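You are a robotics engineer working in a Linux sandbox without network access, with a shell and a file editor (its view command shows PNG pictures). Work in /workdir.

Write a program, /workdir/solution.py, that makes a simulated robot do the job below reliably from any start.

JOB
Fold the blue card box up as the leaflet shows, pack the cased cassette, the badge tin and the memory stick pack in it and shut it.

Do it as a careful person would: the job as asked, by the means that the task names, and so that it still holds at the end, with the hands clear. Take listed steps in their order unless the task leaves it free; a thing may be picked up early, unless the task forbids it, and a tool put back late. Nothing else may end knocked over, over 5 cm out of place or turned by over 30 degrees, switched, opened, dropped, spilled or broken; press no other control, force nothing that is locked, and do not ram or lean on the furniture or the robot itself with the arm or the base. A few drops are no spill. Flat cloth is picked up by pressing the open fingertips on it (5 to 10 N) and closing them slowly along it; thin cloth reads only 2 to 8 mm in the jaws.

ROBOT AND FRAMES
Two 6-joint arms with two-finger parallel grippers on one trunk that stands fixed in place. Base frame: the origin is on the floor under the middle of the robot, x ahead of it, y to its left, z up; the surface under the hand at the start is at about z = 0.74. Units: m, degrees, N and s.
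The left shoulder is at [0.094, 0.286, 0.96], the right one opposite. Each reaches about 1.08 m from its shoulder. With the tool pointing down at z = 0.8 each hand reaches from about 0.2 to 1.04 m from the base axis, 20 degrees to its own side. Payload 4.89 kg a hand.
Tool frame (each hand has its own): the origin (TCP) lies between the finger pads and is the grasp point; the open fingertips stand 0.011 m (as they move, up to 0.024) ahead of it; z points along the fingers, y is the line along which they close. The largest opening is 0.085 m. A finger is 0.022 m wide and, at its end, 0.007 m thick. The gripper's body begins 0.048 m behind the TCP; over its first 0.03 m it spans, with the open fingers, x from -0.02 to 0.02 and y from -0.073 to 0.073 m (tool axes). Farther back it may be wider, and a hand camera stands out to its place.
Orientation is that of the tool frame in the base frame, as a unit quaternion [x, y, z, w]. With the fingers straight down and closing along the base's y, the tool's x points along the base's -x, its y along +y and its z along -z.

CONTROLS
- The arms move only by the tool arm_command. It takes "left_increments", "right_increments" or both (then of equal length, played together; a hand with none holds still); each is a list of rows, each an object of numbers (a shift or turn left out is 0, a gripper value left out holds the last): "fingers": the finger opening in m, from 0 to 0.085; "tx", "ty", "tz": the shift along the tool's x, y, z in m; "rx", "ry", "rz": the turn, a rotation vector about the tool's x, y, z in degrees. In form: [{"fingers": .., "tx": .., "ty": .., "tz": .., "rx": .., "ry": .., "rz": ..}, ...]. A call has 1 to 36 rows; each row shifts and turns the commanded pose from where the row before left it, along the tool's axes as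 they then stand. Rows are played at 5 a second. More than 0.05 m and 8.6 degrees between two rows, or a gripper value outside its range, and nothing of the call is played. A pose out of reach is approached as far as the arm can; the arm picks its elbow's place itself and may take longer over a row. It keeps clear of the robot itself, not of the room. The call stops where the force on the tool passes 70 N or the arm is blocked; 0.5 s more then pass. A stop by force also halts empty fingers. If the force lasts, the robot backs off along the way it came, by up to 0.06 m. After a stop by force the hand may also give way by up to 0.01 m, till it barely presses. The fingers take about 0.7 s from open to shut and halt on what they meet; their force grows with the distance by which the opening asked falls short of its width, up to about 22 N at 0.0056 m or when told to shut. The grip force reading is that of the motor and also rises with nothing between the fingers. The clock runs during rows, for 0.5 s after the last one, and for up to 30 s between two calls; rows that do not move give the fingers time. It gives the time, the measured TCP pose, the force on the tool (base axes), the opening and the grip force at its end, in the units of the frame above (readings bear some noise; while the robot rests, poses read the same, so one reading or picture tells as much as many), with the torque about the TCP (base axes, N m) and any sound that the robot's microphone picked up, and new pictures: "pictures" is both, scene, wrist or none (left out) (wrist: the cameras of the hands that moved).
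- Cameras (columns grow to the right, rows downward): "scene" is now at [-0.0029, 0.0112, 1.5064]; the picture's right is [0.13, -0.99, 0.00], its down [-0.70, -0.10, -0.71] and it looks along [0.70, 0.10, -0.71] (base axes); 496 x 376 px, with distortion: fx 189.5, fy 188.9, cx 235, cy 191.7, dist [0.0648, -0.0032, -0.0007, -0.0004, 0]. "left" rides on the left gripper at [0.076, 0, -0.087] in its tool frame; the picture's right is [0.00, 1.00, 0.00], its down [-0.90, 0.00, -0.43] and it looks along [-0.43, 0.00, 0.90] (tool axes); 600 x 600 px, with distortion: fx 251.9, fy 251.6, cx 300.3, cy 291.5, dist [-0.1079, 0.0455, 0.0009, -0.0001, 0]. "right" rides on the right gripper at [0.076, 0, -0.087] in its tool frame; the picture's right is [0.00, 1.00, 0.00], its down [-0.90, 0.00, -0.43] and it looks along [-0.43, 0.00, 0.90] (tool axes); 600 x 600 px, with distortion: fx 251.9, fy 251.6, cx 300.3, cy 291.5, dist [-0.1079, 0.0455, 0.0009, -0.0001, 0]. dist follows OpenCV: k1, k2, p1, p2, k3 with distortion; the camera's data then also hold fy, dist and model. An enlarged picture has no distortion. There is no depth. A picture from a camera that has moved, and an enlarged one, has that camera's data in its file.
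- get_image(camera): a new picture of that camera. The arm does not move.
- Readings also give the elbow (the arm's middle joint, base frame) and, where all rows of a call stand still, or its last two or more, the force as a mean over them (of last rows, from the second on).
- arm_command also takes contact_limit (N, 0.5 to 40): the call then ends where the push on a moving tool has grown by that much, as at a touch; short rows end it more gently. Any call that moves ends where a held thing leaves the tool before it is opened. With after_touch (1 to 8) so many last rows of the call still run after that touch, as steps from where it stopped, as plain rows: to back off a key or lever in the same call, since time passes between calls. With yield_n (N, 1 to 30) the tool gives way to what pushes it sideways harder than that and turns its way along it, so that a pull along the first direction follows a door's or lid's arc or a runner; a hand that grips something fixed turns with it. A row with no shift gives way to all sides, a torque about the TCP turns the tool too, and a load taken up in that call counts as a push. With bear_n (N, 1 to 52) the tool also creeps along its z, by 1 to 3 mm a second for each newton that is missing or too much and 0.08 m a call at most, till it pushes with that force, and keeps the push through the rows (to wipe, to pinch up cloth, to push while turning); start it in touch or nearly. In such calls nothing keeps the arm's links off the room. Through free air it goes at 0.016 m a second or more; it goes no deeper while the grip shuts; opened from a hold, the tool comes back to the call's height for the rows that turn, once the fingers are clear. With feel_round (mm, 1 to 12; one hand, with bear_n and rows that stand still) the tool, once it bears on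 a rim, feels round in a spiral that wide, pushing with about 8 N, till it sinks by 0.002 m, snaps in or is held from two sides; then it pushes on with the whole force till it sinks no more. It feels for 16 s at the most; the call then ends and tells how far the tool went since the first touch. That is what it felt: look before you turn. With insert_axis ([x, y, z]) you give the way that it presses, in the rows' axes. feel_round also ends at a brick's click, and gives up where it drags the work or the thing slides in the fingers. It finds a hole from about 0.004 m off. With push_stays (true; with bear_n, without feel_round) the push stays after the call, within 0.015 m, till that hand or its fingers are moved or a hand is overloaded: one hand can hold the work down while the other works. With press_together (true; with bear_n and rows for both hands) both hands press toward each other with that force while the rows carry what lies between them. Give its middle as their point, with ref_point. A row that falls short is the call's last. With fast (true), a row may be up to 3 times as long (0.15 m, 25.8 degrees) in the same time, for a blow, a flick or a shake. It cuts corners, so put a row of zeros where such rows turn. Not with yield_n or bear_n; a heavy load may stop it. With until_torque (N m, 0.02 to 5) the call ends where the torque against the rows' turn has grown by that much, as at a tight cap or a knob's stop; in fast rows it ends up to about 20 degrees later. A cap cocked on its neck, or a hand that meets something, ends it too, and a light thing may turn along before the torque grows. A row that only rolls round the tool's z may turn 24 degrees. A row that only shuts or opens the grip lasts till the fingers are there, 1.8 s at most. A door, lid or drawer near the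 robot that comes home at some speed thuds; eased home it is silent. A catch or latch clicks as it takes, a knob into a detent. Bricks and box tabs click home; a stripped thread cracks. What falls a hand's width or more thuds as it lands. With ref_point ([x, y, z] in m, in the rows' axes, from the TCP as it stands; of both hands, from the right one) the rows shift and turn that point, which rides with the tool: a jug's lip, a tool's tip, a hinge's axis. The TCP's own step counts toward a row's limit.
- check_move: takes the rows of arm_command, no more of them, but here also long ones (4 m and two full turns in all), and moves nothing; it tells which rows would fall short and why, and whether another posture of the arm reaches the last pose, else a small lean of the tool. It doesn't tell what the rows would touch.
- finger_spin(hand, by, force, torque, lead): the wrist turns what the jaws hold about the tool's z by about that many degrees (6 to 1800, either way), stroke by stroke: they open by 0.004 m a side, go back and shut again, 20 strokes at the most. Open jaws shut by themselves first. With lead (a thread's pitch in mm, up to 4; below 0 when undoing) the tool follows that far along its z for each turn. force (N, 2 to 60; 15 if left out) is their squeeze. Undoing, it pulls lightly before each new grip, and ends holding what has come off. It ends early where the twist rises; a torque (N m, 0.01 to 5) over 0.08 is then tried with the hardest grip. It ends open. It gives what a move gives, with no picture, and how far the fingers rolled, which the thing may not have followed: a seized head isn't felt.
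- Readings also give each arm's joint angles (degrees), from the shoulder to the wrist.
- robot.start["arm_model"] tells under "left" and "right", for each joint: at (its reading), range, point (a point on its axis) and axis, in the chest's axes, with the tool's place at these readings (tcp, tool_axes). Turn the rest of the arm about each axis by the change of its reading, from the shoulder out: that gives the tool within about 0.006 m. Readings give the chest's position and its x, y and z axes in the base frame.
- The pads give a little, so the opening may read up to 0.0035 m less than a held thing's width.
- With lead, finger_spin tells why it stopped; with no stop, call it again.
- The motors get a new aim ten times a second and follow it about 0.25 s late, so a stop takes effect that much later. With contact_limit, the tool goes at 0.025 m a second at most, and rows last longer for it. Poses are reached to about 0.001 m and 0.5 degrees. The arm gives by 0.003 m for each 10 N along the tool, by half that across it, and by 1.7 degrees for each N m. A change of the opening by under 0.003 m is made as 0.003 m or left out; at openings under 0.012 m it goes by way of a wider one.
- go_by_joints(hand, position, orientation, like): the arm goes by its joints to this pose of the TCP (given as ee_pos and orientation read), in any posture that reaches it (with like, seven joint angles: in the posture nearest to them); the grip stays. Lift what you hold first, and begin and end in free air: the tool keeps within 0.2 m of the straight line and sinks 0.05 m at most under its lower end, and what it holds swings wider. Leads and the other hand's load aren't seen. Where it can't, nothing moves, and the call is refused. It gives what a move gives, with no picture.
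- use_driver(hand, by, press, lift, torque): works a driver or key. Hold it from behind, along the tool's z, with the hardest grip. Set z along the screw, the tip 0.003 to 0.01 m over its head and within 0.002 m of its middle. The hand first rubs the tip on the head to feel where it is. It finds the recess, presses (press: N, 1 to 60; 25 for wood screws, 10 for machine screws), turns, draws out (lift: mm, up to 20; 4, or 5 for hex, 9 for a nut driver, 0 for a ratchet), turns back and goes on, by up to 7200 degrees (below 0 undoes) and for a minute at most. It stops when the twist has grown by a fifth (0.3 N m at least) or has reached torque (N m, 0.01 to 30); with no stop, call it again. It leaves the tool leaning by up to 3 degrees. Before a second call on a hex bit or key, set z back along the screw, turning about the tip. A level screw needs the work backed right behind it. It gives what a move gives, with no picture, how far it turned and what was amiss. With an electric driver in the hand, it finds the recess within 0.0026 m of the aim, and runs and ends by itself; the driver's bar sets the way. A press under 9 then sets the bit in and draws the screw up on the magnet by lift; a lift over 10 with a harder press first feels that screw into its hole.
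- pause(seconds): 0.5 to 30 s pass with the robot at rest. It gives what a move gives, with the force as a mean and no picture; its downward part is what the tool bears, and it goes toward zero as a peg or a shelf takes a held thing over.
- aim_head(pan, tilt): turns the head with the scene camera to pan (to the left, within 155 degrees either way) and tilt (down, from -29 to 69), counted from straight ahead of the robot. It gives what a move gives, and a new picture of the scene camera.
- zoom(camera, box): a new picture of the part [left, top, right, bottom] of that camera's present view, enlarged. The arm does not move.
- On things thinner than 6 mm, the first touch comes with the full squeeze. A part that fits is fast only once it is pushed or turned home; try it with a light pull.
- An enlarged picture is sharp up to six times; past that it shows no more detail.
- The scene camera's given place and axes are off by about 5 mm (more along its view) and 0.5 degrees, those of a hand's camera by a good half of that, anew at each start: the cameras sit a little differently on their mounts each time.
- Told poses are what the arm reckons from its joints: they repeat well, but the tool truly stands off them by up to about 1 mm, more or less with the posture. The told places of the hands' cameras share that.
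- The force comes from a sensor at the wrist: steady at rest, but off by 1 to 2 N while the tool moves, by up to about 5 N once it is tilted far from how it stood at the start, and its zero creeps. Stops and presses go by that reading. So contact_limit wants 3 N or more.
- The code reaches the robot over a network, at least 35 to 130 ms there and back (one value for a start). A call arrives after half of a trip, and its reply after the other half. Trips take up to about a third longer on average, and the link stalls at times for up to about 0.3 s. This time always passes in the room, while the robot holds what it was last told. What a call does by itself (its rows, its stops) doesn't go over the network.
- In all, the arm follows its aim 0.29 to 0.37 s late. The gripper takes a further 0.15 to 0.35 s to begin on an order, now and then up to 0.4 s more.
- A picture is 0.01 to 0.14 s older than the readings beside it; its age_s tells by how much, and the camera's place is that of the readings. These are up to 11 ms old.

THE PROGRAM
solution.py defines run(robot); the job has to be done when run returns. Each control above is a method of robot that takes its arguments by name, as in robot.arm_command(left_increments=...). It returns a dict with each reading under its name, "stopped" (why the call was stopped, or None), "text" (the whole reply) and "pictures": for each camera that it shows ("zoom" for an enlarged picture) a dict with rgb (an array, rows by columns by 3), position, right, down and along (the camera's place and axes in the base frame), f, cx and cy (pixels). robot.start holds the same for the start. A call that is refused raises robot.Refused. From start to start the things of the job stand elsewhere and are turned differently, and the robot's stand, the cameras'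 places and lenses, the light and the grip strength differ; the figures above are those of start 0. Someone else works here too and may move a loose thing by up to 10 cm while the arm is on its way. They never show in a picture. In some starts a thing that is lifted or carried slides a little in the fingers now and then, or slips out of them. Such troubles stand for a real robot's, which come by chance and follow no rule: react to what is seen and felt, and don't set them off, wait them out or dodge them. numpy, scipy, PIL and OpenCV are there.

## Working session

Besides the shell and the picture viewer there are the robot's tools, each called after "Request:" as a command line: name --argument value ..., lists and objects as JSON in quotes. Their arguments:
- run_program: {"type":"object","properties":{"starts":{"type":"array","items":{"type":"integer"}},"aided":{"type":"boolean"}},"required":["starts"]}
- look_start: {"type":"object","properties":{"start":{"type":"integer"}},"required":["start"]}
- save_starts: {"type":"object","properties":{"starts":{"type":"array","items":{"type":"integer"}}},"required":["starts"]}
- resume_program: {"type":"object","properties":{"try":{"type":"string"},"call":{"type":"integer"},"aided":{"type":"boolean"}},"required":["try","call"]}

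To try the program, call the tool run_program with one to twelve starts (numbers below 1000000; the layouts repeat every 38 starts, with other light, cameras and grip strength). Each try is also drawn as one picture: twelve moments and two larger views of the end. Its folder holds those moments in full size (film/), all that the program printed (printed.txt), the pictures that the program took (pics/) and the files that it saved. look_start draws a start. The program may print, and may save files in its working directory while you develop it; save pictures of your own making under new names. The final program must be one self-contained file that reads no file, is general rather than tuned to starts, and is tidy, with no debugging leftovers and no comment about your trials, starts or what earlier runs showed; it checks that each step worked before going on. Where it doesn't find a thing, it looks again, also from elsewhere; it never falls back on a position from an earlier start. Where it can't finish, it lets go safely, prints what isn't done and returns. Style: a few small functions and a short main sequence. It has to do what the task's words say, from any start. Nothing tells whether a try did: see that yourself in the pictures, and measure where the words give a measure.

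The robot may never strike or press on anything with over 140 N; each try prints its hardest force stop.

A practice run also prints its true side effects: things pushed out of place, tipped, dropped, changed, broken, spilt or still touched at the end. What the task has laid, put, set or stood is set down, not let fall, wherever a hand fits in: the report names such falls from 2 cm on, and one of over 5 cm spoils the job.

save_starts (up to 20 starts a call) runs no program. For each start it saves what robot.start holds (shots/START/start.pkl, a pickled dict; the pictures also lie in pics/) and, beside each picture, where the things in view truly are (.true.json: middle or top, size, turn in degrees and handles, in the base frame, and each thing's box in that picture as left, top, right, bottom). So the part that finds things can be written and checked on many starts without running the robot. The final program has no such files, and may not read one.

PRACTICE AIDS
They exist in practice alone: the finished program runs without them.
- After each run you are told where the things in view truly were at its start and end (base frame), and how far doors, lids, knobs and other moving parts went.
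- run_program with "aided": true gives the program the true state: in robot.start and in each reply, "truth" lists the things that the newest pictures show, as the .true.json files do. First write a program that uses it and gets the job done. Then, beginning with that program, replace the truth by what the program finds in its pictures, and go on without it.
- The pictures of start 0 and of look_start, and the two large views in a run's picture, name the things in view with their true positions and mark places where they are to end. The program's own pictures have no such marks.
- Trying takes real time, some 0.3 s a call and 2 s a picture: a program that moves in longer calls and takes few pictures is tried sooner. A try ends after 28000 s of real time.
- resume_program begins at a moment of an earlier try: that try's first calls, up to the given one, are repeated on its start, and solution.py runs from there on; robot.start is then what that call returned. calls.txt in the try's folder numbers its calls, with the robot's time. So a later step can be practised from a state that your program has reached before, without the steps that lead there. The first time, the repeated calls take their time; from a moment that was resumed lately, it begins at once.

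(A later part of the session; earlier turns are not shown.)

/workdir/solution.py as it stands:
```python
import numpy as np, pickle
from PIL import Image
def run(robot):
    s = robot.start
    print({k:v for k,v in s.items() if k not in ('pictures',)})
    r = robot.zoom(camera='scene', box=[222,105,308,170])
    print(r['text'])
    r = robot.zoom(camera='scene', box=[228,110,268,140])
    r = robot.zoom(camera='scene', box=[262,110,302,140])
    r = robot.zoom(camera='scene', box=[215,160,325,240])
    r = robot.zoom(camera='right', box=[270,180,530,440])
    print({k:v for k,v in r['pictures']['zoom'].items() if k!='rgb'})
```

View /workdir/runs/002_start0/pics/001_zoom.png

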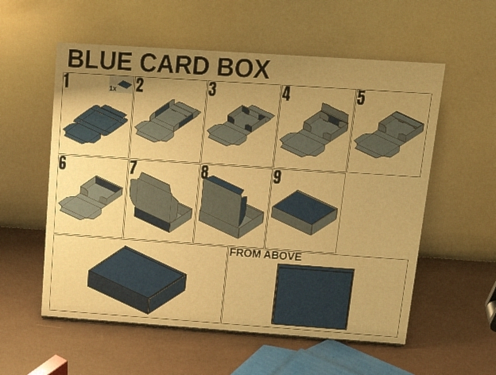

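View /workdir/runs/002_start0/pics/005_zoom.png

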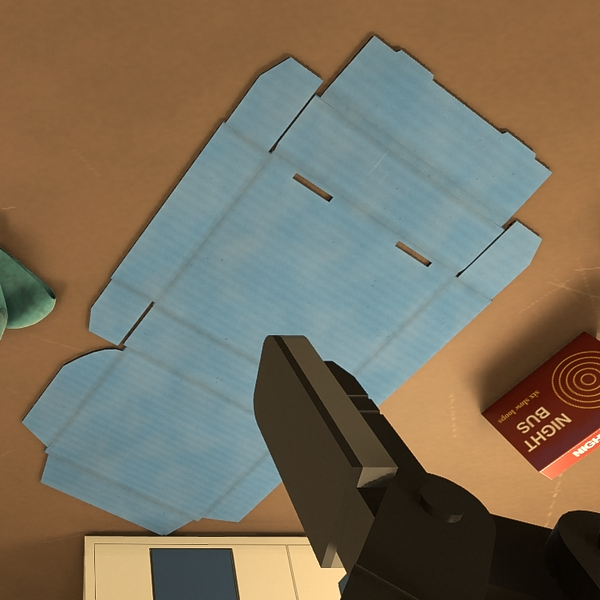

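View /workdir/runs/002_start0/film.png

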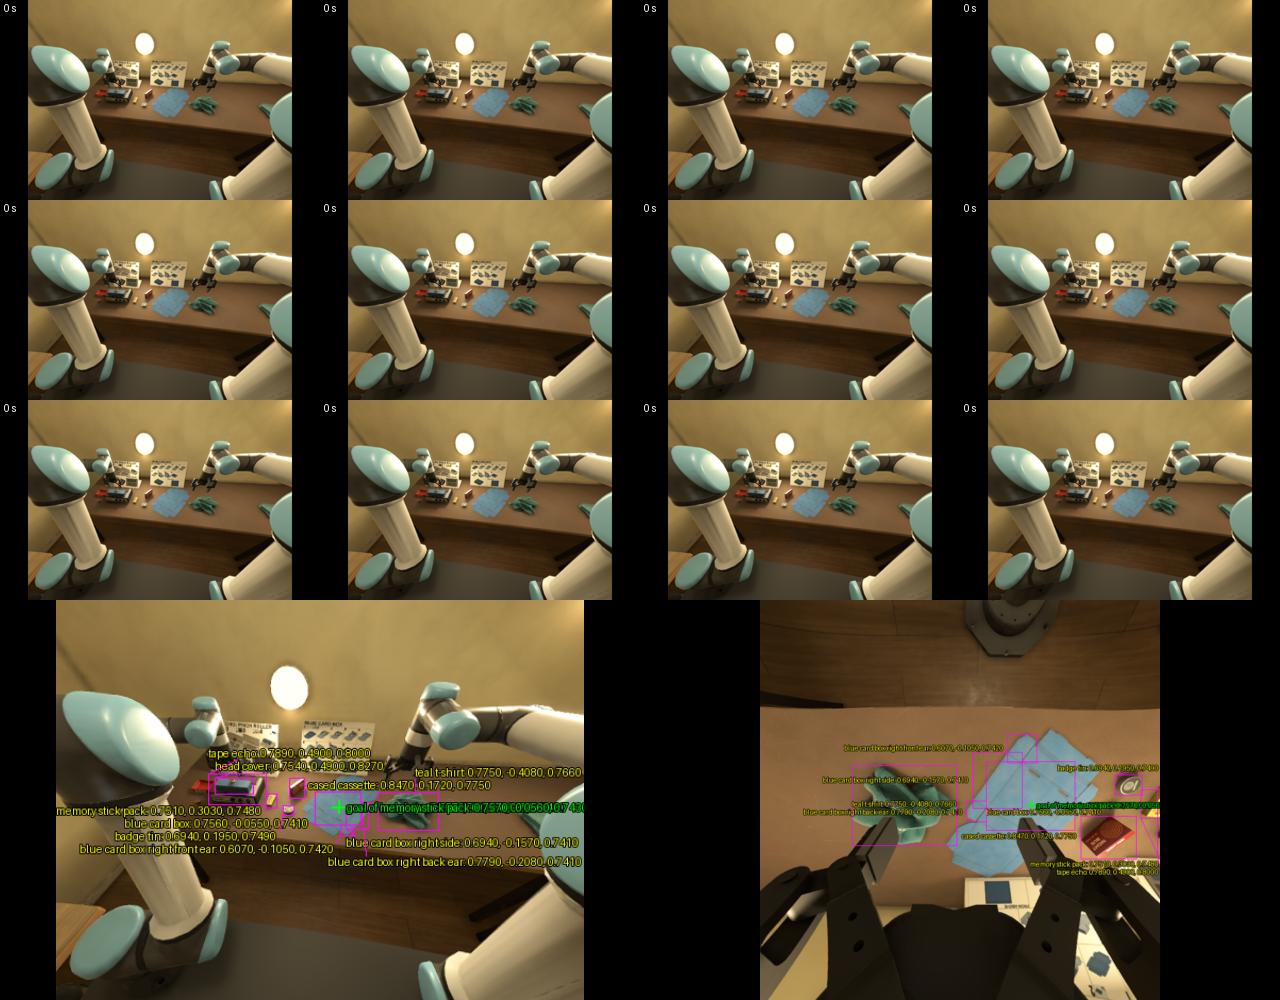

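```bash
cd /workdir; cat > summ.py <<'EOF'
import json, glob, pickle, sys
import numpy as np
for s in sorted(int(p.split('/')[1]) for p in glob.glob('shots/*')):
    th={}
    for c in ('scene','left','right'):
        for t in json.load(open(f'shots/{s}/pics/000_{c}.true.json'))['things']:
            th[t['name']]=t
    st=pickle.load(open(f'shots/{s}/start.pkl','rb'))
    print('start',s,'L',st['left_ee_pos'],'R',st['right_ee_pos'],st['head pan, tilt'], st['chest position'])
    for n in ('blue card box','blue card box inside','cased cassette','badge tin','memory stick pack'):
        t=th.get(n)
        if t: print('   ',n,t.get('centre',t.get('top')),t['size'],t['yaw'],t.get('tilt'),t.get('foot_top_z'))
    print('    others',[(n,t.get('centre')) for n,t in th.items() if not n.startswith('blue card box') and n not in ('cased cassette','badge tin','memory stick pack') and 'knob' not in n])
EOF
python3 summ.py | cut -c1-400
```

```text
start 0 L [0.6657, 0.4345, 0.9749] R [0.6129, -0.2515, 1.0521] [7.7, 45.0] [-0.0001, -0.0001, 0.9599]
    blue card box [0.756, -0.055, 0.741] [0.193, 0.153, 0.003] -121.0 0 [0.74, 0.743]
    blue card box inside [0.757, -0.056, 0.743] [0.166, 0.116] -121.0 None None
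    cased cassette [0.847, 0.172, 0.775] [0.109, 0.07, 0.017] -33.0 90 [0.74, 0.81]
    badge tin [0.694, 0.195, 0.749] [0.051, 0.051, 0.018] -175.0 0 [0.74, 0.758]
    memory stick pack [0.751, 0.303, 0.748] [0.078, 0.034, 0.017] -4.0 0 [0.74, 0.757]
    others [('cover nut', [0.754, 0.49, 0.855]), ('head cover', [0.754, 0.49, 0.827]), ('tape echo', [0.789, 0.49, 0.8]), ('cracked pinch roller', [0.69, 0.68, 0.747]), ('teal t-shirt', [0.775, -0.408, 0.766])]
start 1 L [0.6314, 0.248, 1.0142] R [0.5071, -0.2383, 1.0745] [-1.8, 49.9] [-0.0002, 0.0001, 0.96]
    blue card box [0.652, -0.135, 0.741] [0.193, 0.153, 0.003] 103.0 0 [0.74, 0.743]
    blue card box inside [0.65, -0.136, 0.743] [0.166, 0.116] 103.0 None None
    cased cassette [0.726, 0.155, 0.775] [0.109, 0.07, 0.017] 18.0 90 [0.74, 0.81]
    badge tin [0.518, 0.165, 0.749] [0.051, 0.051, 0.018] 70.0 0 [0.74, 0.758]
    memory stick pack [0.603, 0.105, 0.748] [0.078, 0.034, 0.017] 70.0 0 [0.74, 0.757]
    others [('cover nut', [0.654, 0.39, 0.855]), ('head cover', [0.654, 0.39, 0.827]), ('tape echo', [0.689, 0.39, 0.8])]
start 2 L [0.4887, 0.2759, 1.0735] R [0.5659, -0.1836, 1.0293] [2.0, 46.7] [0.0001, -0.0, 0.9599]
    blue card box [0.694, -0.08, 0.741] [0.193, 0.153, 0.003] -110.0 0 [0.74, 0.743]
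    blue card box inside [0.696, -0.081, 0.743] [0.166, 0.116] -110.0 None None
    cased cassette [0.768, 0.123, 0.775] [0.109, 0.07, 0.017] 5.0 90 [0.74, 0.81]
    badge tin [0.582, 0.15, 0.749] [0.051, 0.051, 0.018] -16.0 0 [0.74, 0.758]
    memory stick pack [0.81, 0.238, 0.748] [0.078, 0.034, 0.017] 88.0 0 [0.74, 0.757]
    others [('cover nut', [0.704, 0.44, 0.855]), ('head cover', [0.704, 0.44, 0.827])]
start 3 L [0.5725, 0.2566, 0.9872] R [0.6056, -0.3525, 1.022] [-16.1, 45.9] [0.0001, 0.0, 0.9603]
    blue card box [0.732, -0.173, 0.742] [0.193, 0.153, 0.003] 161.0 0 [0.74, 0.743]
    blue card box inside [0.732, -0.175, 0.743] [0.166, 0.116] 161.0 None None
    cased cassette [0.784, 0.055, 0.775] [0.109, 0.07, 0.017] 34.0 90 [0.74, 0.81]
    badge tin [0.651, 0.184, 0.749] [0.051, 0.051, 0.018] -104.0 0 [0.74, 0.758]
    memory stick pack [0.663, 0.079, 0.748] [0.078, 0.034, 0.017] -23.0 0 [0.74, 0.757]
    others [('cover nut', [0.754, 0.34, 0.855]), ('head cover', [0.754, 0.34, 0.827]), ('tape echo', [0.789, 0.34, 0.8])]
start 4 L [0.5205, 0.2071, 1.0605] R [0.615, -0.2303, 1.0164] [1.2, 51.7] [-0.0, 0.0, 0.9599]
    blue card box [0.625, -0.088, 0.741] [0.193, 0.153, 0.003] -114.0 0 [0.74, 0.743]
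    blue card box inside [0.627, -0.089, 0.743] [0.166, 0.116] -114.0 None None
    cased cassette [0.689, 0.101, 0.775] [0.109, 0.07, 0.017] 11.0 90 [0.74, 0.81]
    badge tin [0.451, 0.063, 0.749] [0.051, 0.051, 0.018] -107.0 0 [0.74, 0.758]
    memory stick pack [0.63, 0.174, 0.748] [0.078, 0.034, 0.017] 13.0 0 [0.74, 0.757]
    others [('cover nut', [0.654, 0.39, 0.855]), ('head cover', [0.654, 0.39, 0.827])]
start 5 L [0.5495, 0.1125, 0.9882] R [0.6111, -0.3655, 1.03] [-8.5, 47.6] [-0.0, 0.0001, 0.9599]
    blue card box [0.647, -0.253, 0.742] [0.193, 0.153, 0.003] -120.0 0 [0.74, 0.744]
    blue card box inside [0.648, -0.254, 0.744] [0.166, 0.116] -120.0 None None
    cased cassette [0.774, 0.02, 0.775] [0.109, 0.07, 0.017] 21.0 90 [0.74, 0.81]
    badge tin [0.548, 0.044, 0.749] [0.051, 0.051, 0.018] -18.0 0 [0.74, 0.758]
    memory stick pack [0.643, 0.074, 0.748] [0.078, 0.034, 0.017] 80.0 0 [0.74, 0.757]
    others [('cover nut', [0.654, 0.34, 0.855]), ('head cover', [0.654, 0.34, 0.827]), ('teal t-shirt', [0.675, -0.558, 0.766])]
start 6 L [0.6711, 0.394, 1.0441] R [0.5284, -0.1876, 1.0429] [8.8, 52.6] [-0.0001, 0.0001, 0.9599]
    blue card box [0.566, -0.097, 0.741] [0.193, 0.153, 0.003] -94.0 0 [0.74, 0.743]
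    blue card box inside [0.568, -0.097, 0.743] [0.166, 0.116] -94.0 None None
    cased cassette [0.633, 0.112, 0.775] [0.109, 0.07, 0.017] -23.0 90 [0.74, 0.81]
    badge tin [0.519, 0.117, 0.749] [0.051, 0.051, 0.018] 96.0 0 [0.74, 0.758]
    memory stick pack [0.685, 0.232, 0.748] [0.078, 0.034, 0.017] -49.0 0 [0.74, 0.757]
    others [('cover nut', [0.654, 0.44, 0.855]), ('head cover', [0.654, 0.44, 0.827]), ('tape echo', [0.689, 0.44, 0.8])]
start 7 L [0.5711, 0.361, 0.9985] R [0.5404, -0.1493, 1.0764] [4.1, 47.1] [0.0, -0.0001, 0.96]
    blue card box [0.645, -0.038, 0.741] [0.193, 0.153, 0.003] -100.0 0 [0.74, 0.743]
    blue card box inside [0.647, -0.038, 0.743] [0.166, 0.116] -100.0 None None
    cased cassette [0.741, 0.147, 0.775] [0.109, 0.07, 0.017] -31.0 90 [0.74, 0.81]
    badge tin [0.629, 0.196, 0.749] [0.051, 0.051, 0.018] -29.0 0 [0.74, 0.758]
    memory stick pack [0.87, 0.133, 0.748] [0.078, 0.034, 0.017] 127.0 0 [0.74, 0.757]
    others [('cover nut', [0.754, 0.39, 0.855]), ('head cover', [0.754, 0.39, 0.827]), ('tape echo', [0.789, 0.39, 0.8]), ('cracked pinch roller', [0.69, 0.58, 0.747])]
start 8 L [0.4983, 0.3524, 1.0794] R [0.678, -0.1824, 0.9991] [-10.1, 40.2] [-0.0, -0.0, 0.9601]
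    blue card box [0.696, 0.012, 0.742] [0.193, 0.153, 0.003] -172.0 0 [0.74, 0.743]
    blue card box inside [0.697, 0.01, 0.743] [0.166, 0.116] -172.0 None None
    cased cassette [0.873, 0.161, 0.775] [0.109, 0.07, 0.017] -17.0 90 [0.74, 0.81]
    badge tin [0.582, 0.261, 0.749] [0.051, 0.051, 0.018] -68.0 0 [0.74, 0.758]
    memory stick pack [0.758, 0.257, 0.748] [0.078, 0.034, 0.017] -137.0 0 [0.74, 0.757]
    others [('teal t-shirt', [0.775, -0.408, 0.766]), ('cover nut', [0.754, 0.49, 0.855])]
start 9 L [0.5771, 0.2814, 1.0356] R [0.6703, -0.3147, 1.0584] [-1.1, 49.9] [-0.0, -0.0001, 0.9599]
    blue card box [0.646, -0.172, 0.742] [0.193, 0.153, 0.003] 162.0 0 [0.74, 0.744]
    blue card box inside [0.645, -0.174, 0.744] [0.166, 0.116] 162.0 None None
    cased cassette [0.687, 0.114, 0.775] [0.109, 0.07, 0.017] -18.0 90 [0.74, 0.81]
    badge tin [0.476, 0.132, 0.749] [0.051, 0.051, 0.018] -93.0 0 [0.74, 0.758]
    memory stick pack [0.803, 0.103, 0.748] [0.078, 0.034, 0.017] 52.0 0 [0.74, 0.757]
    others [('cover nut', [0.654, 0.39, 0.855]), ('head cover', [0.654, 0.39, 0.827]), ('tape echo', [0.689, 0.39, 0.8])]
start 10 L [0.577, 0.2221, 1.0783] R [0.6368, -0.2647, 1.06] [7.5, 38.7] [-0.0001, 0.0, 0.9601]
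    blue card box [0.644, -0.154, 0.742] [0.193, 0.153, 0.003] -171.0 0 [0.74, 0.743]
    blue card box inside [0.644, -0.156, 0.743] [0.166, 0.116] -171.0 None None
    cased cassette [0.753, 0.019, 0.775] [0.109, 0.07, 0.017] -26.0 90 [0.74, 0.81]
    badge tin [0.546, 0.116, 0.749] [0.051, 0.051, 0.018] -11.0 0 [0.74, 0.758]
    memory stick pack [0.674, 0.127, 0.748] [0.078, 0.034, 0.017] -12.0 0 [0.74, 0.757]
    others [('cover nut', [0.654, 0.34, 0.855]), ('head cover', [0.654, 0.34, 0.827]), ('tape echo', [0.689, 0.34, 0.8])]
start 11 L [0.5755, 0.1731, 1.036] R [0.6823, -0.3422, 0.9849] [-2.7, 48.5] [-0.0001, 0.0, 0.9599]
    blue card box [0.607, -0.146, 0.741] [0.193, 0.153, 0.003] 101.0 0 [0.74, 0.743]
    blue card box inside [0.606, -0.146, 0.743] [0.166, 0.116] 101.0 None None
    cased cassette [0.775, 0.032, 0.775] [0.109, 0.07, 0.017] 17.0 90 [0.74, 0.81]
    badge tin [0.505, 0.098, 0.749] [0.051, 0.051, 0.018] -173.0 0 [0.74, 0.758]
    memory stick pack [0.653, 0.109, 0.748] [0.078, 0.034, 0.017] -21.0 0 [0.74, 0.757]
    others [('cover nut', [0.654, 0.34, 0.855]), ('head cover', [0.654, 0.34, 0.827]), ('teal t-shirt', [0.675, -0.558, 0.766]), ('tape echo', [0.689, 0.34, 0.8])]
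start 12 L [0.5426, 0.1391, 1.0658] R [0.6183, -0.3778, 0.9787] [7.5, 39.4] [-0.0001, 0.0, 0.96]
    blue card box [0.719, -0.168, 0.741] [0.193, 0.153, 0.003] 134.0 0 [0.74, 0.743]
    blue card box inside [0.717, -0.169, 0.743] [0.166, 0.116] 134.0 None None
    cased cassette [0.811, 0.052, 0.775] [0.109, 0.07, 0.017] -35.0 90 [0.74, 0.81]
    badge tin [0.564, 0.145, 0.749] [0.051, 0.051, 0.018] 3.0 0 [0.74, 0.758]
    memory stick pack [0.577, 0.05, 0.748] [0.078, 0.034, 0.017] -35.0 0 [0.74, 0.757]
    others [('teal t-shirt', [0.725, -0.558, 0.766]), ('cover nut', [0.704, 0.34, 0.855])]
start 13 L [0.6312, 0.1857, 1.0295] R [0.5557, -0.3476, 1.0068] [-16.1, 47.8] [0.0, 0.0002, 0.96]
    blue card box [0.71, -0.218, 0.742] [0.193, 0.153, 0.003] 168.0 0 [0.74, 0.743]
    blue card box inside [0.71, -0.22, 0.743] [0.166, 0.116] 168.0 None None
    cased cassette [0.746, 0.009, 0.775] [0.109, 0.07, 0.017] 5.0 90 [0.74, 0.81]
    badge tin [0.646, 0.147, 0.749] [0.051, 0.051, 0.018] -53.0 0 [0.74, 0.758]
    memory stick pack [0.881, 0.025, 0.748] [0.078, 0.034, 0.017] -119.0 0 [0.74, 0.757]
    others [('cover nut', [0.704, 0.34, 0.855]), ('head cover', [0.704, 0.34, 0.827]), ('tape echo', [0.739, 0.34, 0.8])]
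start 14 L [0.5127, 0.305, 1.0092] R [0.5562, -0.2079, 1.0647] [9.1, 46.8] [0.0, -0.0, 0.9599]
    blue card box [0.667, 0.021, 0.742] [0.193, 0.153, 0.003] -168.0 0 [0.74, 0.743]
    blue card box inside [0.667, 0.019, 0.743] [0.166, 0.116] -168.0 None None
    cased cassette [0.788, 0.204, 0.775] [0.109, 0.07, 0.017] -3.0 90 [0.74, 0.81]
    badge tin [0.734, 0.283, 0.749] [0.051, 0.051, 0.018] 134.0 0 [0.74, 0.758]
    memory stick pack [0.885, 0.069, 0.748] [0.078, 0.034, 0.017] 95.0 0 [0.74, 0.757]
    others [('head cover', [0.704, 0.49, 0.827])]
start 15 L [0.6892, 0.3069, 1.0475] R [0.6615, -0.2714, 1.0608] [-0.7, 44.6] [-0.0, 0.0001, 0.96]
    blue card box [0.773, -0.111, 0.741] [0.193, 0.153, 0.003] 86.0 0 [0.74, 0.743]
    blue card box inside [0.771, -0.111, 0.743] [0.166, 0.116] 86.0 None None
    cased cassette [0.818, 0.088, 0.775] [0.109, 0.07, 0.017] 9.0 90 [0.74, 0.81]
    badge tin [0.777, 0.228, 0.749] [0.051, 0.051, 0.018] 110.0 0 [0.74, 0.758]
    memory stick pack [0.653, 0.109, 0.748] [0.078, 0.034, 0.017] -167.0 0 [0.74, 0.757]
    others [('cover nut', [0.704, 0.44, 0.855]), ('head cover', [0.704, 0.44, 0.827]), ('tape echo', [0.739, 0.44, 0.8]), ('teal t-shirt', [0.725, -0.458, 0.766])]
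start 16 L [0.6642, 0.2391, 1.0482] R [0.5299, -0.1833, 1.0647] [-16.7, 45.7] [0.0002, 0.0, 0.96]
    blue card box [0.614, -0.128, 0.741] [0.193, 0.153, 0.003] -108.0 0 [0.74, 0.743]
    blue card box inside [0.616, -0.128, 0.743] [0.166, 0.116] -108.0 None None
    cased cassette [0.764, 0.119, 0.775] [0.109, 0.07, 0.017] -20.0 90 [0.74, 0.81]
    badge tin [0.601, 0.099, 0.749] [0.051, 0.051, 0.018] -15.0 0 [0.74, 0.758]
    memory stick pack [0.494, 0.114, 0.748] [0.078, 0.034, 0.017] -92.0 0 [0.74, 0.757]
    others [('cover nut', [0.654, 0.39, 0.855]), ('head cover', [0.654, 0.39, 0.827]), ('tape echo', [0.689, 0.39, 0.8])]
start 17 L [0.6317, 0.2394, 1.0371] R [0.5665, -0.185, 1.0166] [1.4, 47.6] [-0.0001, 0.0, 0.9599]
    blue card box [0.678, -0.099, 0.741] [0.193, 0.153, 0.003] -88.0 0 [0.74, 0.743]
    blue card box inside [0.68, -0.099, 0.743] [0.166, 0.116] -88.0 None None
    cased cassette [0.809, 0.136, 0.775] [0.109, 0.07, 0.017] 17.0 90 [0.74, 0.81]
    badge tin [0.535, 0.109, 0.749] [0.051, 0.051, 0.018] 157.0 0 [0.74, 0.758]
    memory stick pack [0.674, 0.143, 0.748] [0.078, 0.034, 0.017] -160.0 0 [0.74, 0.757]
    others [('cover nut', [0.704, 0.44, 0.855]), ('head cover', [0.704, 0.44, 0.827])]
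start 18 L [0.5821, 0.1729, 1.0121] R [0.5953, -0.2869, 1.0051] [-8.9, 48.8] [0.0001, -0.0, 0.96]
    blue card box [0.658, -0.175, 0.741] [0.193, 0.153, 0.003] -136.0 0 [0.74, 0.743]
    blue card box inside [0.659, -0.176, 0.743] [0.166, 0.116] -136.0 None None
    cased cassette [0.824, 0.019, 0.775] [0.109, 0.07, 0.017] -26.0 90 [0.74, 0.81]
    badge tin [0.558, 0.135, 0.749] [0.051, 0.051, 0.018] 97.0 0 [0.74, 0.758]
    memory stick pack [0.653, 0.087, 0.748] [0.078, 0.034, 0.017] 83.0 0 [0.74, 0.757]
    others [('cover nut', [0.704, 0.34, 0.855]), ('head cover', [0.704, 0.34, 0.827])]
start 19 L [0.6228, 0.2719, 1.0406] R [0.5378, -0.1586, 1.045] [-0.2, 47.5] [0.0, 0.0, 0.9601]
    blue card box [0.649, -0.126, 0.741] [0.193, 0.153, 0.003] -99.0 0 [0.74, 0.743]
    blue card box inside [0.651, -0.126, 0.743] [0.166, 0.116] -99.0 None None
    cased cassette [0.718, 0.051, 0.775] [0.109, 0.07, 0.017] -29.0 90 [0.74, 0.81]
    badge tin [0.619, 0.238, 0.749] [0.051, 0.051, 0.018] -119.0 0 [0.74, 0.758]
    memory stick pack [0.79, 0.157, 0.748] [0.078, 0.034, 0.017] 25.0 0 [0.74, 0.757]
    others [('cover nut', [0.704, 0.44, 0.855]), ('head cover', [0.704, 0.44, 0.827]), ('tape echo', [0.739, 0.44, 0.8])]
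```

```bash
cd /workdir; python3 -c "
from PIL import Image
W=Image.new('RGB',(496*4,376*3))
for i in range(12):
    W.paste(Image.open(f'shots/{i}/pics/000_scene.png'),((i%4)*496,(i//4)*376))
W.save('pics/m1.png')
"
```

```text
(no output)
```

View /workdir/pics/m1.png

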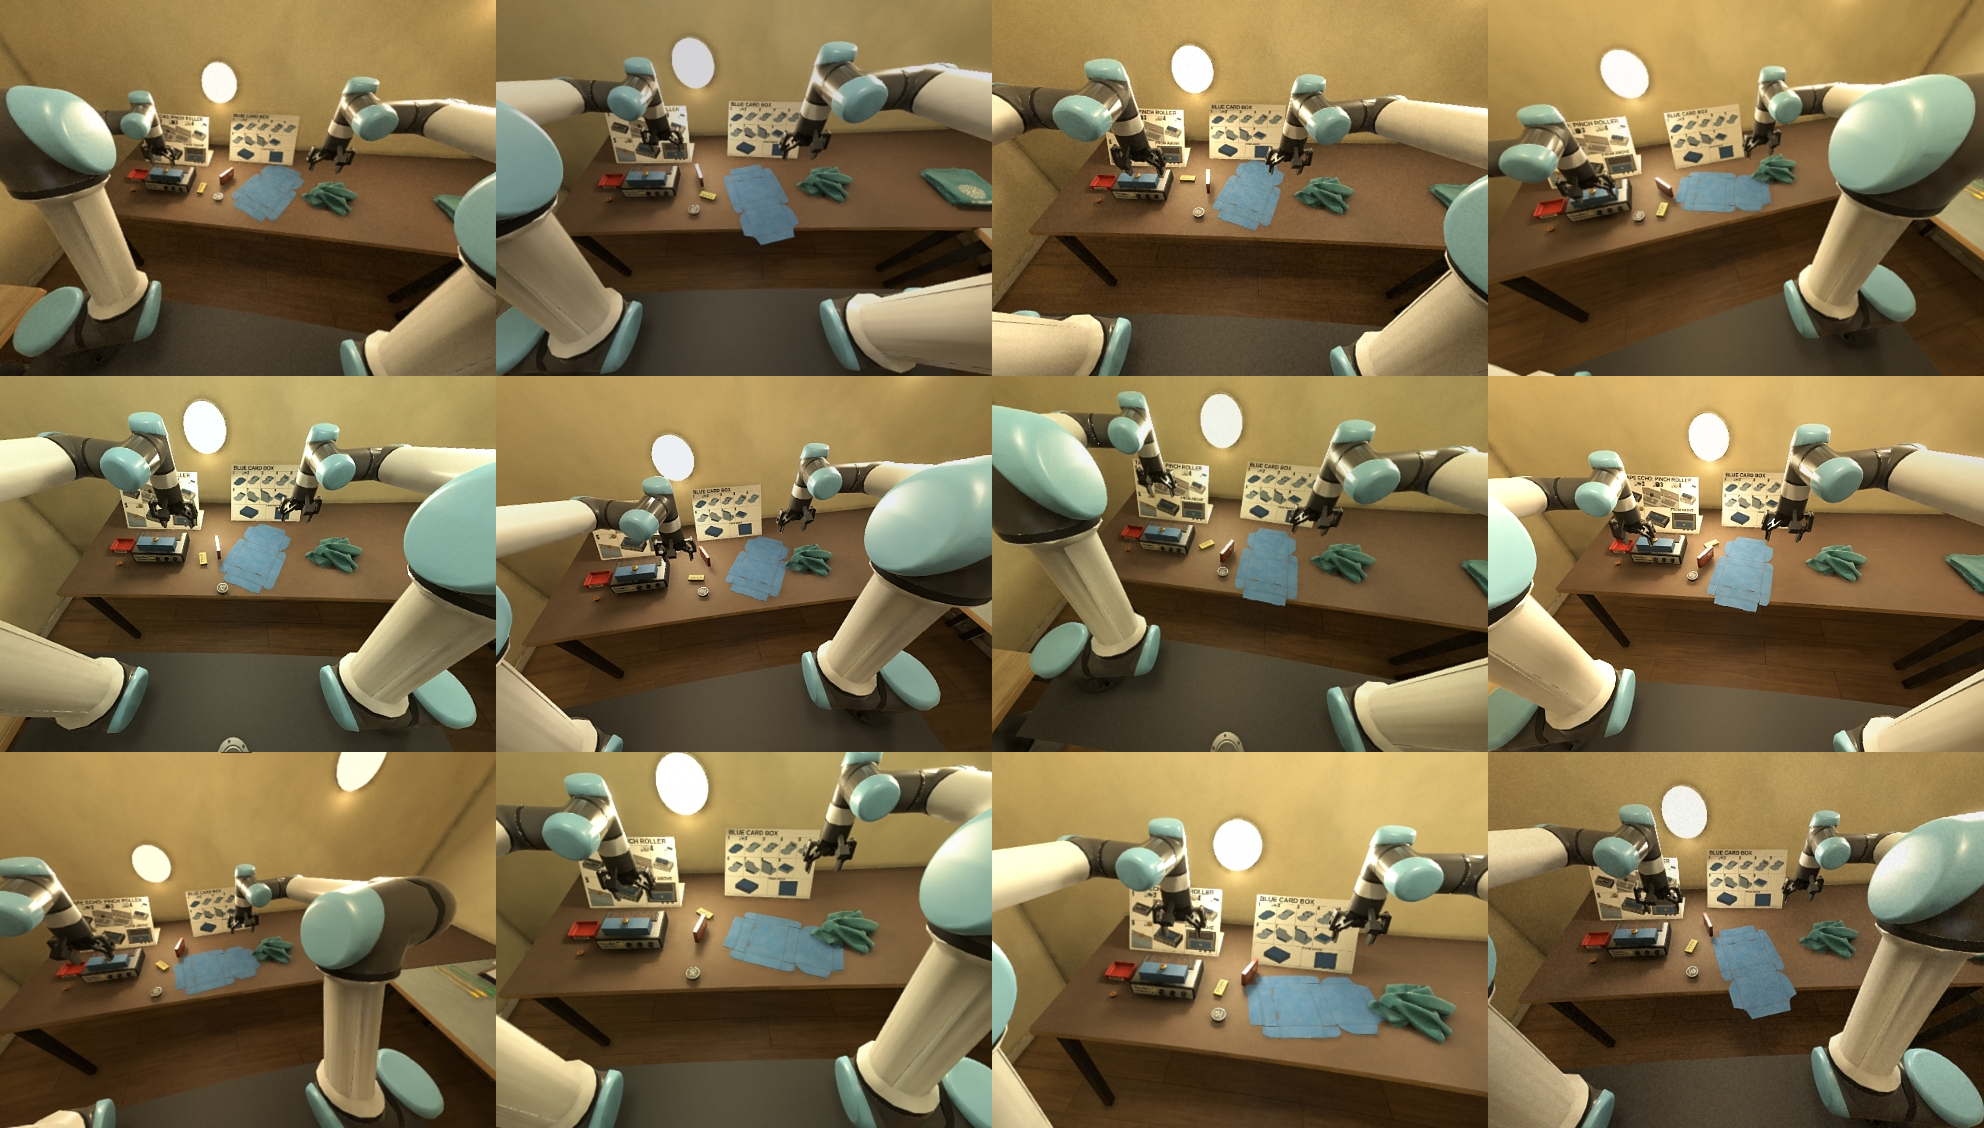

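```bash
mkdir -p /workdir/dev; cd /workdir/dev; cat > lib0.py <<'EOF'
import numpy as np, pickle, json
import cv2
from scipy.spatial.transform import Rotation as Rot
np.set_printoptions(precision=4, suppress=True, linewidth=200)
def rv(axis, deg):
    a=np.array(axis,float); return Rot.from_rotvec(a/np.linalg.norm(a)*np.radians(deg)).as_matrix()
DOWN=np.diag([-1.,1,-1])
X,Y,Z=np.eye(3)
class Rig:
    def __init__(s, robot):
        s.robot=robot; s.last=robot.start
        s.cmd={h:s.meas(h) for h in ('left','right')}
    def meas(s,h):
        return np.array(s.last[h+'_ee_pos'],float), Rot.from_quat(s.last[h+'_orientation']).as_matrix()
    def force(s,h): return np.array(s.last[h+'_wrist_force'])
    def rows(s,start,ways,n):
        p,R=start; out=[]
        for (q,Q,f),k in zip(ways,n):
            d=Rot.from_matrix(R.T@Q).as_rotvec()
            step=Rot.from_rotvec(d/k).as_matrix()
            for i in range(k):
                t=R.T@((q-p)/(k-i)); r=np.degrees(d/k)
                row=dict(tx=t[0],ty=t[1],tz=t[2],rx=r[0],ry=r[1],rz=r[2])
                row={a:float(b) for a,b in row.items()}
                if f is not None: row['fingers']=float(f)
                out.append(row); p=p+R@t; R=R@step
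        return out
    def move(s,left=None,right=None,step=0.04,turn=8,pics='none',**kw):
        W={h:w for h,w in (('left',left),('right',right)) if w is not None}
        for h in W:
            w=W[h]
            if isinstance(w,tuple): w=[w]
            full=[];p,R=s.cmd[h]
            for x in w:
                x=tuple(x)+(None,)*(3-len(x))
                p=np.array(x[0],float) if x[0] is not None else p
                R=x[1] if x[1] is not None else R
                full.append((p,R,x[2]))
            W[h]=full
        m=max(len(w) for w in W.values())
        for h in W: W[h]+= [W[h][-1]]*(m-len(W[h]))
        n=np.ones(m,int)
        for h in W:
            p,R=s.cmd[h]
            for i,(q,Q,f) in enumerate(W[h]):
                n[i]=max(n[i],np.ceil(np.linalg.norm(q-p)/step-1e-6),np.ceil(np.degrees(Rot.from_matrix(R.T@Q).magnitude())/turn-1e-6))
                p,R=q,Q
        rows={h:s.rows(s.cmd[h],W[h],n) for h in W}
        N=int(n.sum())
        for a in range(0,N,36):
            s.last=s.robot.arm_command(pictures=pics if a+36>=N else 'none',**{h+'_increments':rows[h][a:a+36] for h in W},**kw)
            if s.last['stopped']:
                print('   stopped:',s.last['stopped'])
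                for h in W: s.cmd[h]=s.meas(h)
                return s.last
        for h in W: s.cmd[h]=W[h][-1][:2]
        return s.last
    def show(s,tag=''):
        for h in ('left','right'):
            p,R=s.meas(h)
            print(tag,h[0],'t',s.last['time_s'],'p',p,'err',(p-s.cmd[h][0])*1000,'ang %.1f'%np.degrees(Rot.from_matrix(R.T@s.cmd[h][1]).magnitude()),'F',s.force(h),'w',s.last[h+'_width'],'q',s.last[h+'_joint angles'])
EOF
cat > e1.py <<'EOF'
def run(robot):
    g=Rig(robot)
    g.move(left=([0.55,0.45,1.05],DOWN))
    R=rv(Y,-65)@DOWN
    r=g.move(right=([0.86,-0.09,0.97],R,0.085),pics='wrist'); g.show()
    print(r['text'])
    robot.zoom(camera='right',box=[100,50,500,450])
    g.move(right=([0.8,-0.055,1.03],DOWN),pics='wrist'); g.show()
    R=rv(Y,25.5)@DOWN
    g.move(right=([0.80,-0.055,1.0],R),pics='wrist'); g.show()
EOF
cat lib0.py e1.py > ../solution.py
```

```text
(no output)
```

Request:
run_program --starts '[0]'

```text
start 0: the program ran to its end; ended at 8 s after 5 calls; force stops 0; side effects: none; picture: runs/003_start0/film.png
truly, at the start (base frame, m): blue card box middle [0.756, -0.055, 0.741], turned -121.0 degrees; cased cassette middle [0.847, 0.172, 0.775], turned -33.0 degrees; blue card box inside top [0.757, -0.056, 0.743], turned -121.0 degrees; badge tin middle [0.694, 0.195, 0.749], turned -175.0 degrees; memory stick pack middle [0.751, 0.303, 0.748], turned -4.0 degrees; cover nut middle [0.754, 0.49, 0.855], turned -90.0 degrees; head cover middle [0.754, 0.49, 0.827], turned -90.0 degrees; tape echo repeat knob middle [0.7, 0.448, 0.778], turned to 135.0 degrees (shut 0.0, open 270.0); tape echo mix knob middle [0.7, 0.406, 0.778], turned to 135.0 degrees (shut 0.0, open 270.0); tape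 echo time knob middle [0.7, 0.49, 0.778], turned to 135.0 degrees (shut 0.0, open 270.0); tape echo middle [0.789, 0.49, 0.8], turned -90.0 degrees; blue card box right side middle [0.694, -0.157, 0.741], turned to 0.0 degrees (shut 90.0, open 0.0); cracked pinch roller middle [0.69, 0.68, 0.747], turned -90.0 degrees; blue card box right front ear middle [0.607, -0.105, 0.742], turned to -0.0 degrees (shut 90.0, open 0.0); blue card box right back ear middle [0.779, -0.208, 0.741], turned to 0.0 degrees (shut 90.0, open 0.0); teal t-shirt middle [0.775, -0.408, 0.766], its own corners (two of the hem, then the upper outer ends) [[0.72, -0.431, 0.746], [0.745, -0.384, 0.742], [0.784, -0.442, 0.741], [0.773, -0.262, 0.747]], the middle of its top edge [0.814, -0.37, 0.742], 20% lying open
truly, at the end (base frame, m): blue card box middle [0.756, -0.055, 0.741], turned -121.0 degrees; cased cassette middle [0.847, 0.172, 0.775], turned -33.0 degrees; blue card box inside top [0.757, -0.056, 0.743], turned -121.0 degrees; badge tin middle [0.694, 0.195, 0.749], turned -175.0 degrees; memory stick pack middle [0.751, 0.303, 0.748], turned -4.0 degrees; blue card box back wall middle [0.841, -0.106, 0.741], turned to -0.0 degrees (shut 90.0, open 0.0); cover nut middle [0.754, 0.49, 0.855], turned -90.0 degrees; blue card box left side middle [0.817, 0.047, 0.741], turned to -0.0 degrees (shut 90.0, open 0.0); blue card box left back ear middle [0.902, -0.004, 0.741], turned to 0.0 degrees (shut 90.0, open 0.0); head cover middle [0.754, 0.49, 0.827], turned -90.0 degrees; blue card box front wall middle [0.671, -0.004, 0.742], turned to 0.0 degrees (shut 90.0, open 0.0); tape echo repeat knob middle [0.7, 0.448, 0.778], turned to 135.0 degrees (shut 0.0, open 270.0);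 blue card box right side middle [0.694, -0.157, 0.741], turned to 0.0 degrees (shut 90.0, open 0.0); tape echo time knob middle [0.7, 0.49, 0.778], turned to 135.0 degrees (shut 0.0, open 270.0); tape echo mix knob middle [0.7, 0.406, 0.778], turned to 135.0 degrees (shut 0.0, open 270.0); blue card box right back ear middle [0.779, -0.208, 0.741], turned to 0.0 degrees (shut 90.0, open 0.0)
truly, parts that move: tape echo repeat knob turns from 0 (shut) to 270 (open) degrees: 135 at the start, 135 to 135 on the way, 135 at the end; tape echo mix knob turns from 0 (shut) to 270 (open) degrees: 135 at the start, 135 to 135 on the way, 135 at the end; tape echo time knob turns from 0 (shut) to 270 (open) degrees: 135 at the start, 135 to 135 on the way, 135 at the end; blue card box right side turns from 90 (shut) to 0 (open) degrees: 0 at the start, 0 to 0 on the way, 0 at the end; blue card box right front ear turns from 90 (shut) to 0 (open) degrees: -0 at the start, -0 to -0 on the way, -0 at the end; blue card box right back ear turns from 90 (shut) to 0 (open) degrees: 0 at the start, 0 to 0 on the way, 0 at the end; blue card box front wall turns from 90 (shut) to 0 (open) degrees: 0 at the start, 0 to 0 on the way, 0 at the end; blue card box back wall turns from 90 (shut) to 0 (open) degrees: -0 at the start, -0 to -0 on the way, -0 at the end
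 l t 4.0 p [0.5497 0.4501 1.0501] err [-0.3  0.1  0.1] ang 0.2 F [ 0.2  0.1 -0.4] w 0.0851 q [-19.4, -1.3, 0.0, 105.0, 103.8, 89.9, -19.4]
 r t 4.0 p [ 0.8595 -0.0895  0.9711] err [-0.5  0.5  1.1] ang 0.3 F [-0.6 -1.7  2.7] w 0.0851 q [18.1, 48.1, 0.0, 83.4, 195.2, 106.4, 8.1]
time_s: 4.0
left_ee_pos: [0.5497, 0.4501, 1.0501]
left_orientation: [0.0, 1.0, -0.001, 0.001]
left_wrist_force: [0.2, 0.1, -0.4]
left_torque: [0.0, 0.02, 0.0]
left_width: 0.0851
left_gripper_force: 0.0
left_joint angles: [-19.4, -1.3, 0.0, 105.0, 103.8, 89.9, -19.4]
left_elbow: [0.054, 0.41, 1.3849]
right_ee_pos: [0.8595, -0.0895, 0.9711]
right_orientation: [0.002, 0.844, 0.0, 0.536]
right_wrist_force: [-0.6, -1.7, 2.7]
right_torque: [0.14, 0.29, 0.12]
right_width: 0.0851
right_gripper_force: 0.1
right_joint angles: [18.1, 48.1, 0.0, 83.4, 195.2, 106.4, 8.1]
right_elbow: [0.3581, -0.315, 1.244]
right joints allow a turn about the tool's z of: [160.0, -180.0]
chest position: [-0.0001, -0.0001, 0.9599]
chest axes: [[1.0, 0.0001, 0.0], [-0.0001, 1.0, 0.0], [0.0, 0.0, 1.0]]
head pan, tilt: [7.7, 45.0]
 l t 6.6 p [0.5499 0.4502 1.05  ] err [-0.1  0.2  0. ] ang 0.2 F [ 0.1  0.4 -0.3] w 0.0851 q [-19.4, -1.3, 0.0, 105.0, 103.8, 89.9, -19.4]
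 r t 6.6 p [ 0.7998 -0.0549  1.031 ] err [-0.2  0.1  1. ] ang 0.3 F [-0.3  0.1 -0.3] w 0.0851 q [17.0, 49.5, 0.0, 35.2, 84.8, 90.1, 16.7]
 l t 7.9 p [0.5498 0.45   1.0501] err [-0.2  0.   0.1] ang 0.2 F [ 0.1  0.3 -0.1] w 0.0851 q [-19.4, -1.2, 0.0, 105.0, 103.8, 89.9, -19.4]
 r t 7.9 p [ 0.7984 -0.0559  1.0163] err [-1.6 -0.9 16.3] ang 14.7 F [0.3 0.4 0.2] w 0.0851 q [15.9, 65.8, 0.0, 3.6, 59.2, 86.7, 15.8]
```

View /workdir/runs/003_start0/pics/002_right.png

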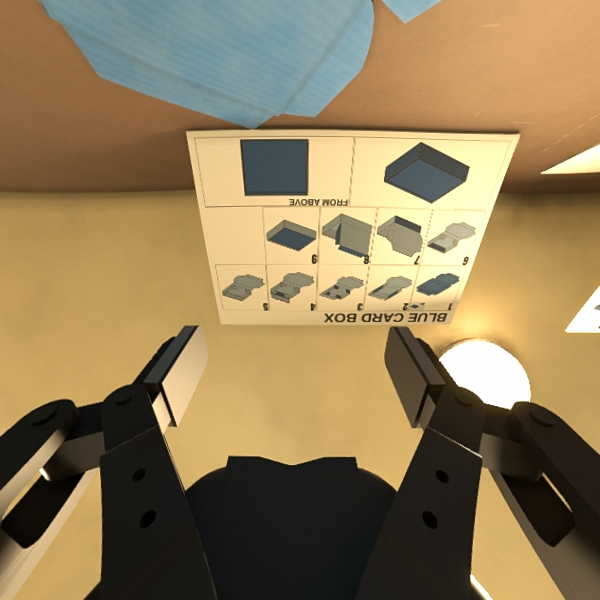

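```bash
cd /workdir; ls runs/003_start0/pics; cat runs/003_start0/calls.txt
```

```text
000_left.json
000_left.png
000_right.json
000_right.png
000_scene.json
000_scene.png
002_right.json
002_right.png
003_zoom.json
003_zoom.png
004_right.json
004_right.png
006_right.json
006_right.png
1 1.5 s arm_command
2 4.0 s arm_command
3 4.1 s zoom
4 6.6 s arm_command
5 7.9 s arm_command
```

```bash
cd /workdir/dev; cat > e1.py <<'EOF'
def run(robot):
    g=Rig(robot)
    g.move(left=([0.55,0.45,1.05],DOWN))
    R=rv(Y,-65)@DOWN
    r=g.move(right=([0.86,-0.09,0.97],R,0.085),pics='wrist'); g.show()
    for b in ([370,215,470,315],[290,215,390,315],[210,215,310,315],[390,180,490,280],[310,180,410,280],[240,180,340,280],[375,120,475,220]):
        robot.zoom(camera='right',box=b)
    for x,y,z in ((0.74,0.0,0.95),(0.84,-0.09,0.95),(0.92,-0.15,0.93)):
        r=g.move(right=([x,y,z],DOWN),pics='wrist'); g.show()
        robot.zoom(camera='right',box=[130,20,470,360])
    print(json.dumps([t for t in r['truth'] if 'box' in t['name']]))
EOF
cat lib0.py e1.py > ../solution.py
```

```text
(no output)
```

Request:
run_program --starts '[0]' --aided true

```text
start 0: the program ran to its end; ended at 10 s after 15 calls; force stops 0; side effects: none; picture: runs/004_start0/film.png
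truly, at the start (base frame, m): blue card box middle [0.756, -0.055, 0.741], turned -121.0 degrees; cased cassette middle [0.847, 0.172, 0.775], turned -33.0 degrees; blue card box inside top [0.757, -0.056, 0.743], turned -121.0 degrees; badge tin middle [0.694, 0.195, 0.749], turned -175.0 degrees; memory stick pack middle [0.751, 0.303, 0.748], turned -4.0 degrees; cover nut middle [0.754, 0.49, 0.855], turned -90.0 degrees; head cover middle [0.754, 0.49, 0.827], turned -90.0 degrees; tape echo repeat knob middle [0.7, 0.448, 0.778], turned to 135.0 degrees (shut 0.0, open 270.0); tape echo mix knob middle [0.7, 0.406, 0.778], turned to 135.0 degrees (shut 0.0, open 270.0); tape echo time knob middle [0.7, 0.49, 0.778], turned to 135.0 degrees (shut 0.0, open 270.0); tape echo middle [0.789, 0.49, 0.8], turned -90.0 degrees; blue card box right side middle [0.694, -0.157, 0.741], turned to 0.0 degrees (shut 90.0, open 0.0); cracked pinch roller middle [0.69, 0.68, 0.747], turned -90.0 degrees; blue card box right front ear middle [0.607, -0.105, 0.742], turned to -0.0 degrees (shut 90.0, open 0.0); blue card box right back ear middle [0.779, -0.208, 0.741], turned to 0.0 degrees (shut 90.0, open 0.0); teal t-shirt middle [0.775, -0.408, 0.766], its own corners (two of the hem, then the upper outer ends) [[0.72, -0.431, 0.746], [0.745, -0.384, 0.742], [0.784, -0.442, 0.741], [0.773, -0.262, 0.747]], the middle of its top edge [0.814, -0.37, 0.742], 20% lying open
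truly, at the end (base frame, m): blue card box middle [0.756, -0.055, 0.741], turned -121.0 degrees; cased cassette middle [0.847, 0.172, 0.775], turned -33.0 degrees; blue card box inside top [0.757, -0.056, 0.743], turned -121.0 degrees; badge tin middle [0.694, 0.195, 0.749], turned -175.0 degrees; memory stick pack middle [0.751, 0.303, 0.748], turned -4.0 degrees; blue card box lid middle [0.921, -0.155, 0.742], turned to 0.0 degrees (shut 90.0, open 0.0); blue card box back wall middle [0.841, -0.106, 0.741], turned to -0.0 degrees (shut 90.0, open 0.0); blue card box lid flap middle [0.998, -0.201, 0.742], turned to -0.0 degrees (shut 90.0, open 0.0); blue card box left lid wing middle [0.98, -0.063, 0.742], turned to 0.0 degrees (shut 90.0, open 0.0); blue card box right lid wing middle [0.868, -0.25, 0.742], turned to 0.0 degrees (shut 90.0, open 0.0); blue card box left back ear middle [0.902, -0.004, 0.741], turned to 0.0 degrees (shut 90.0, open 0.0); blue card box right back ear middle [0.779, -0.208, 0.741], turned to 0.0 degrees (shut 90.0, open 0.0); box leaflet middle [1.147, -0.02, 0.873], turned -90.0 degrees; cover nut middle [0.754, 0.49, 0.855], turned -90.0 degrees; blue card box left side middle [0.817, 0.047, 0.741], turned to -0.0 degrees (shut 90.0, open 0.0); blue card box right side middle [0.694, -0.157, 0.741], turned to 0.0 degrees (shut 90.0, open 0.0)
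truly, parts that move: tape echo repeat knob turns from 0 (shut) to 270 (open) degrees: 135 at the start, 135 to 135 on the way, 135 at the end; tape echo mix knob turns from 0 (shut) to 270 (open) degrees: 135 at the start, 135 to 135 on the way, 135 at the end; tape echo time knob turns from 0 (shut) to 270 (open) degrees: 135 at the start, 135 to 135 on the way, 135 at the end; blue card box right side turns from 90 (shut) to 0 (open) degrees: 0 at the start, 0 to 0 on the way, 0 at the end; blue card box right front ear turns from 90 (shut) to 0 (open) degrees: -0 at the start, -0 to -0 on the way, -0 at the end; blue card box right back ear turns from 90 (shut) to 0 (open) degrees: 0 at the start, 0 to 0 on the way, 0 at the end; blue card box front wall turns from 90 (shut) to 0 (open) degrees: 0 at the start, 0 to 0 on the way, 0 at the end; blue card box back wall turns from 90 (shut) to 0 (open) degrees: -0 at the start, -0 to -0 on the way, -0 at the end
g 0.2 F [-0.1 -0.1 -0.2] w 0.0851 q [-19.4, -1.2, 0.0, 105.0, 103.8, 89.9, -19.4]
 r t 10.1 p [ 0.9191 -0.1506  0.9299] err [-0.9 -0.6 -0.1] ang 0.3 F [ 0.3  0.2 -0.2] w 0.0851 q [8.9, 73.2, 0.0, 3.8, 77.4, 90.0, 8.9]
[{"name": "blue card box", "centre": [0.756, -0.055, 0.741], "size": [0.193, 0.153, 0.003], "yaw": -121.0, "tilt": 0, "foot_top_z": [0.74, 0.743]}, {"name": "blue card box inside", "top": [0.757, -0.056, 0.743], "size": [0.166, 0.116], "yaw": -121.0}, {"name": "blue card box lid", "centre": [0.921, -0.155, 0.742], "moves": "turns", "axis": [-0.52, -0.86, 0.0], "pivot": [0.86, -0.118, 0.741], "now": 0.0, "shut_open": [90.0, 0.0]}, {"name": "blue card box back wall", "centre": [0.841, -0.106, 0.741], "moves": "turns", "axis": [-0.52, -0.86, 0.0], "pivot": [0.822, -0.095, 0.741], "now": -0.0, "shut_open":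 [90.0, 0.0]}, {"name": "blue card box lid flap", "centre": [0.998, -0.201, 0.742], "handles": [[1.007, -0.207, 0.742]], "moves": "turns", "axis": [-0.52, -0.86, 0.0], "pivot": [0.983, -0.192, 0.742], "now": -0.0, "shut_open": [90.0, 0.0]}, {"name": "blue card box left lid wing", "centre": [0.98, -0.063, 0.742], "handles": [[0.995, -0.058, 0.742]], "moves": "turns", "axis": [0.86, -0.52, 0.0], "pivot": [0.969, -0.076, 0.742], "now": 0.0, "shut_open": [90.0, 0.0]}, {"name": "blue card box right lid wing", "centre": [0.868, -0.25, 0.742], "handles": [[0.87, -0.265, 0.742]], "moves": "turns", "axis": [-0.86, 0.52, 0.0], "pivot": [0.874, -0.234, 0.742], "now": 0.0, "shut_open": [90.0, 0.0]}, {"name": "blue card box left back ear", "centre": [0.902, -0.004, 0.741], "handles": [[0.913, -0.022, 0.741]], "moves": "turns", "axis": [-0.52, -0.86, 0.0], "pivot": [0.88, 0.01, 0.741], "now": 0.0, "shut_open": [90.0, 0.0]}, {"name": "blue card box right back ear", "centre": [0.779, -0.208, 0.741], "handles": [[0.798, -0.214, 0.741]], "moves": "turns", "axis": [-0.52, -0.86, 0.0], "pivot": [0.757, -0.196, 0.741], "now": 0.0, "shut_open": [90.0, 0.0]}, {"name": "box leaflet", "centre": [1.147, -0.02, 0.873], "size": [0.42, 0.193, 0.265], "yaw": -90.0, "tilt": 0, "foot_top_z": [0.74, 1.005]}, {"name": "blue card box left side", "centre": [0.817, 0.047, 0.741], "moves": "turns", "axis": [0.86, -0.52, 0.0], "pivot": [0.806, 0.027, 0.741], "now": -0.0, "shut_open": [90.0, 0.0]}, {"name": "blue card box right side", "centre": [0.694, -0.157, 0.741], "moves": "turns", "axis": [-0.86, 0.52, 0.0], "pivot": [0.706, -0.138, 0.741], "now": 0.0, "shut_open": [90.0, 0.0]}]
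```

```bash
cd /workdir; ls runs/004_start0/pics; python3 -c "
from PIL import Image
W=Image.new('RGB',(1800,1200))
for i in range(6):
    W.paste(Image.open(f'runs/004_start0/pics/{i+3:03d}_zoom.png').rotate(180),((i%3)*600,(i//3)*600))
W.save('pics/m1.png')
"
```

```text
000_left.json
000_left.png
000_right.json
000_right.png
000_scene.json
000_scene.png
002_right.json
002_right.png
003_zoom.json
003_zoom.png
004_zoom.json
004_zoom.png
005_zoom.json
005_zoom.png
006_zoom.json
006_zoom.png
007_zoom.json
007_zoom.png
008_zoom.json
008_zoom.png
009_zoom.json
009_zoom.png
010_right.json
010_right.png
012_zoom.json
012_zoom.png
013_right.json
013_right.png
014_zoom.json
014_zoom.png
015_right.json
015_right.png
016_zoom.json
016_zoom.png
```

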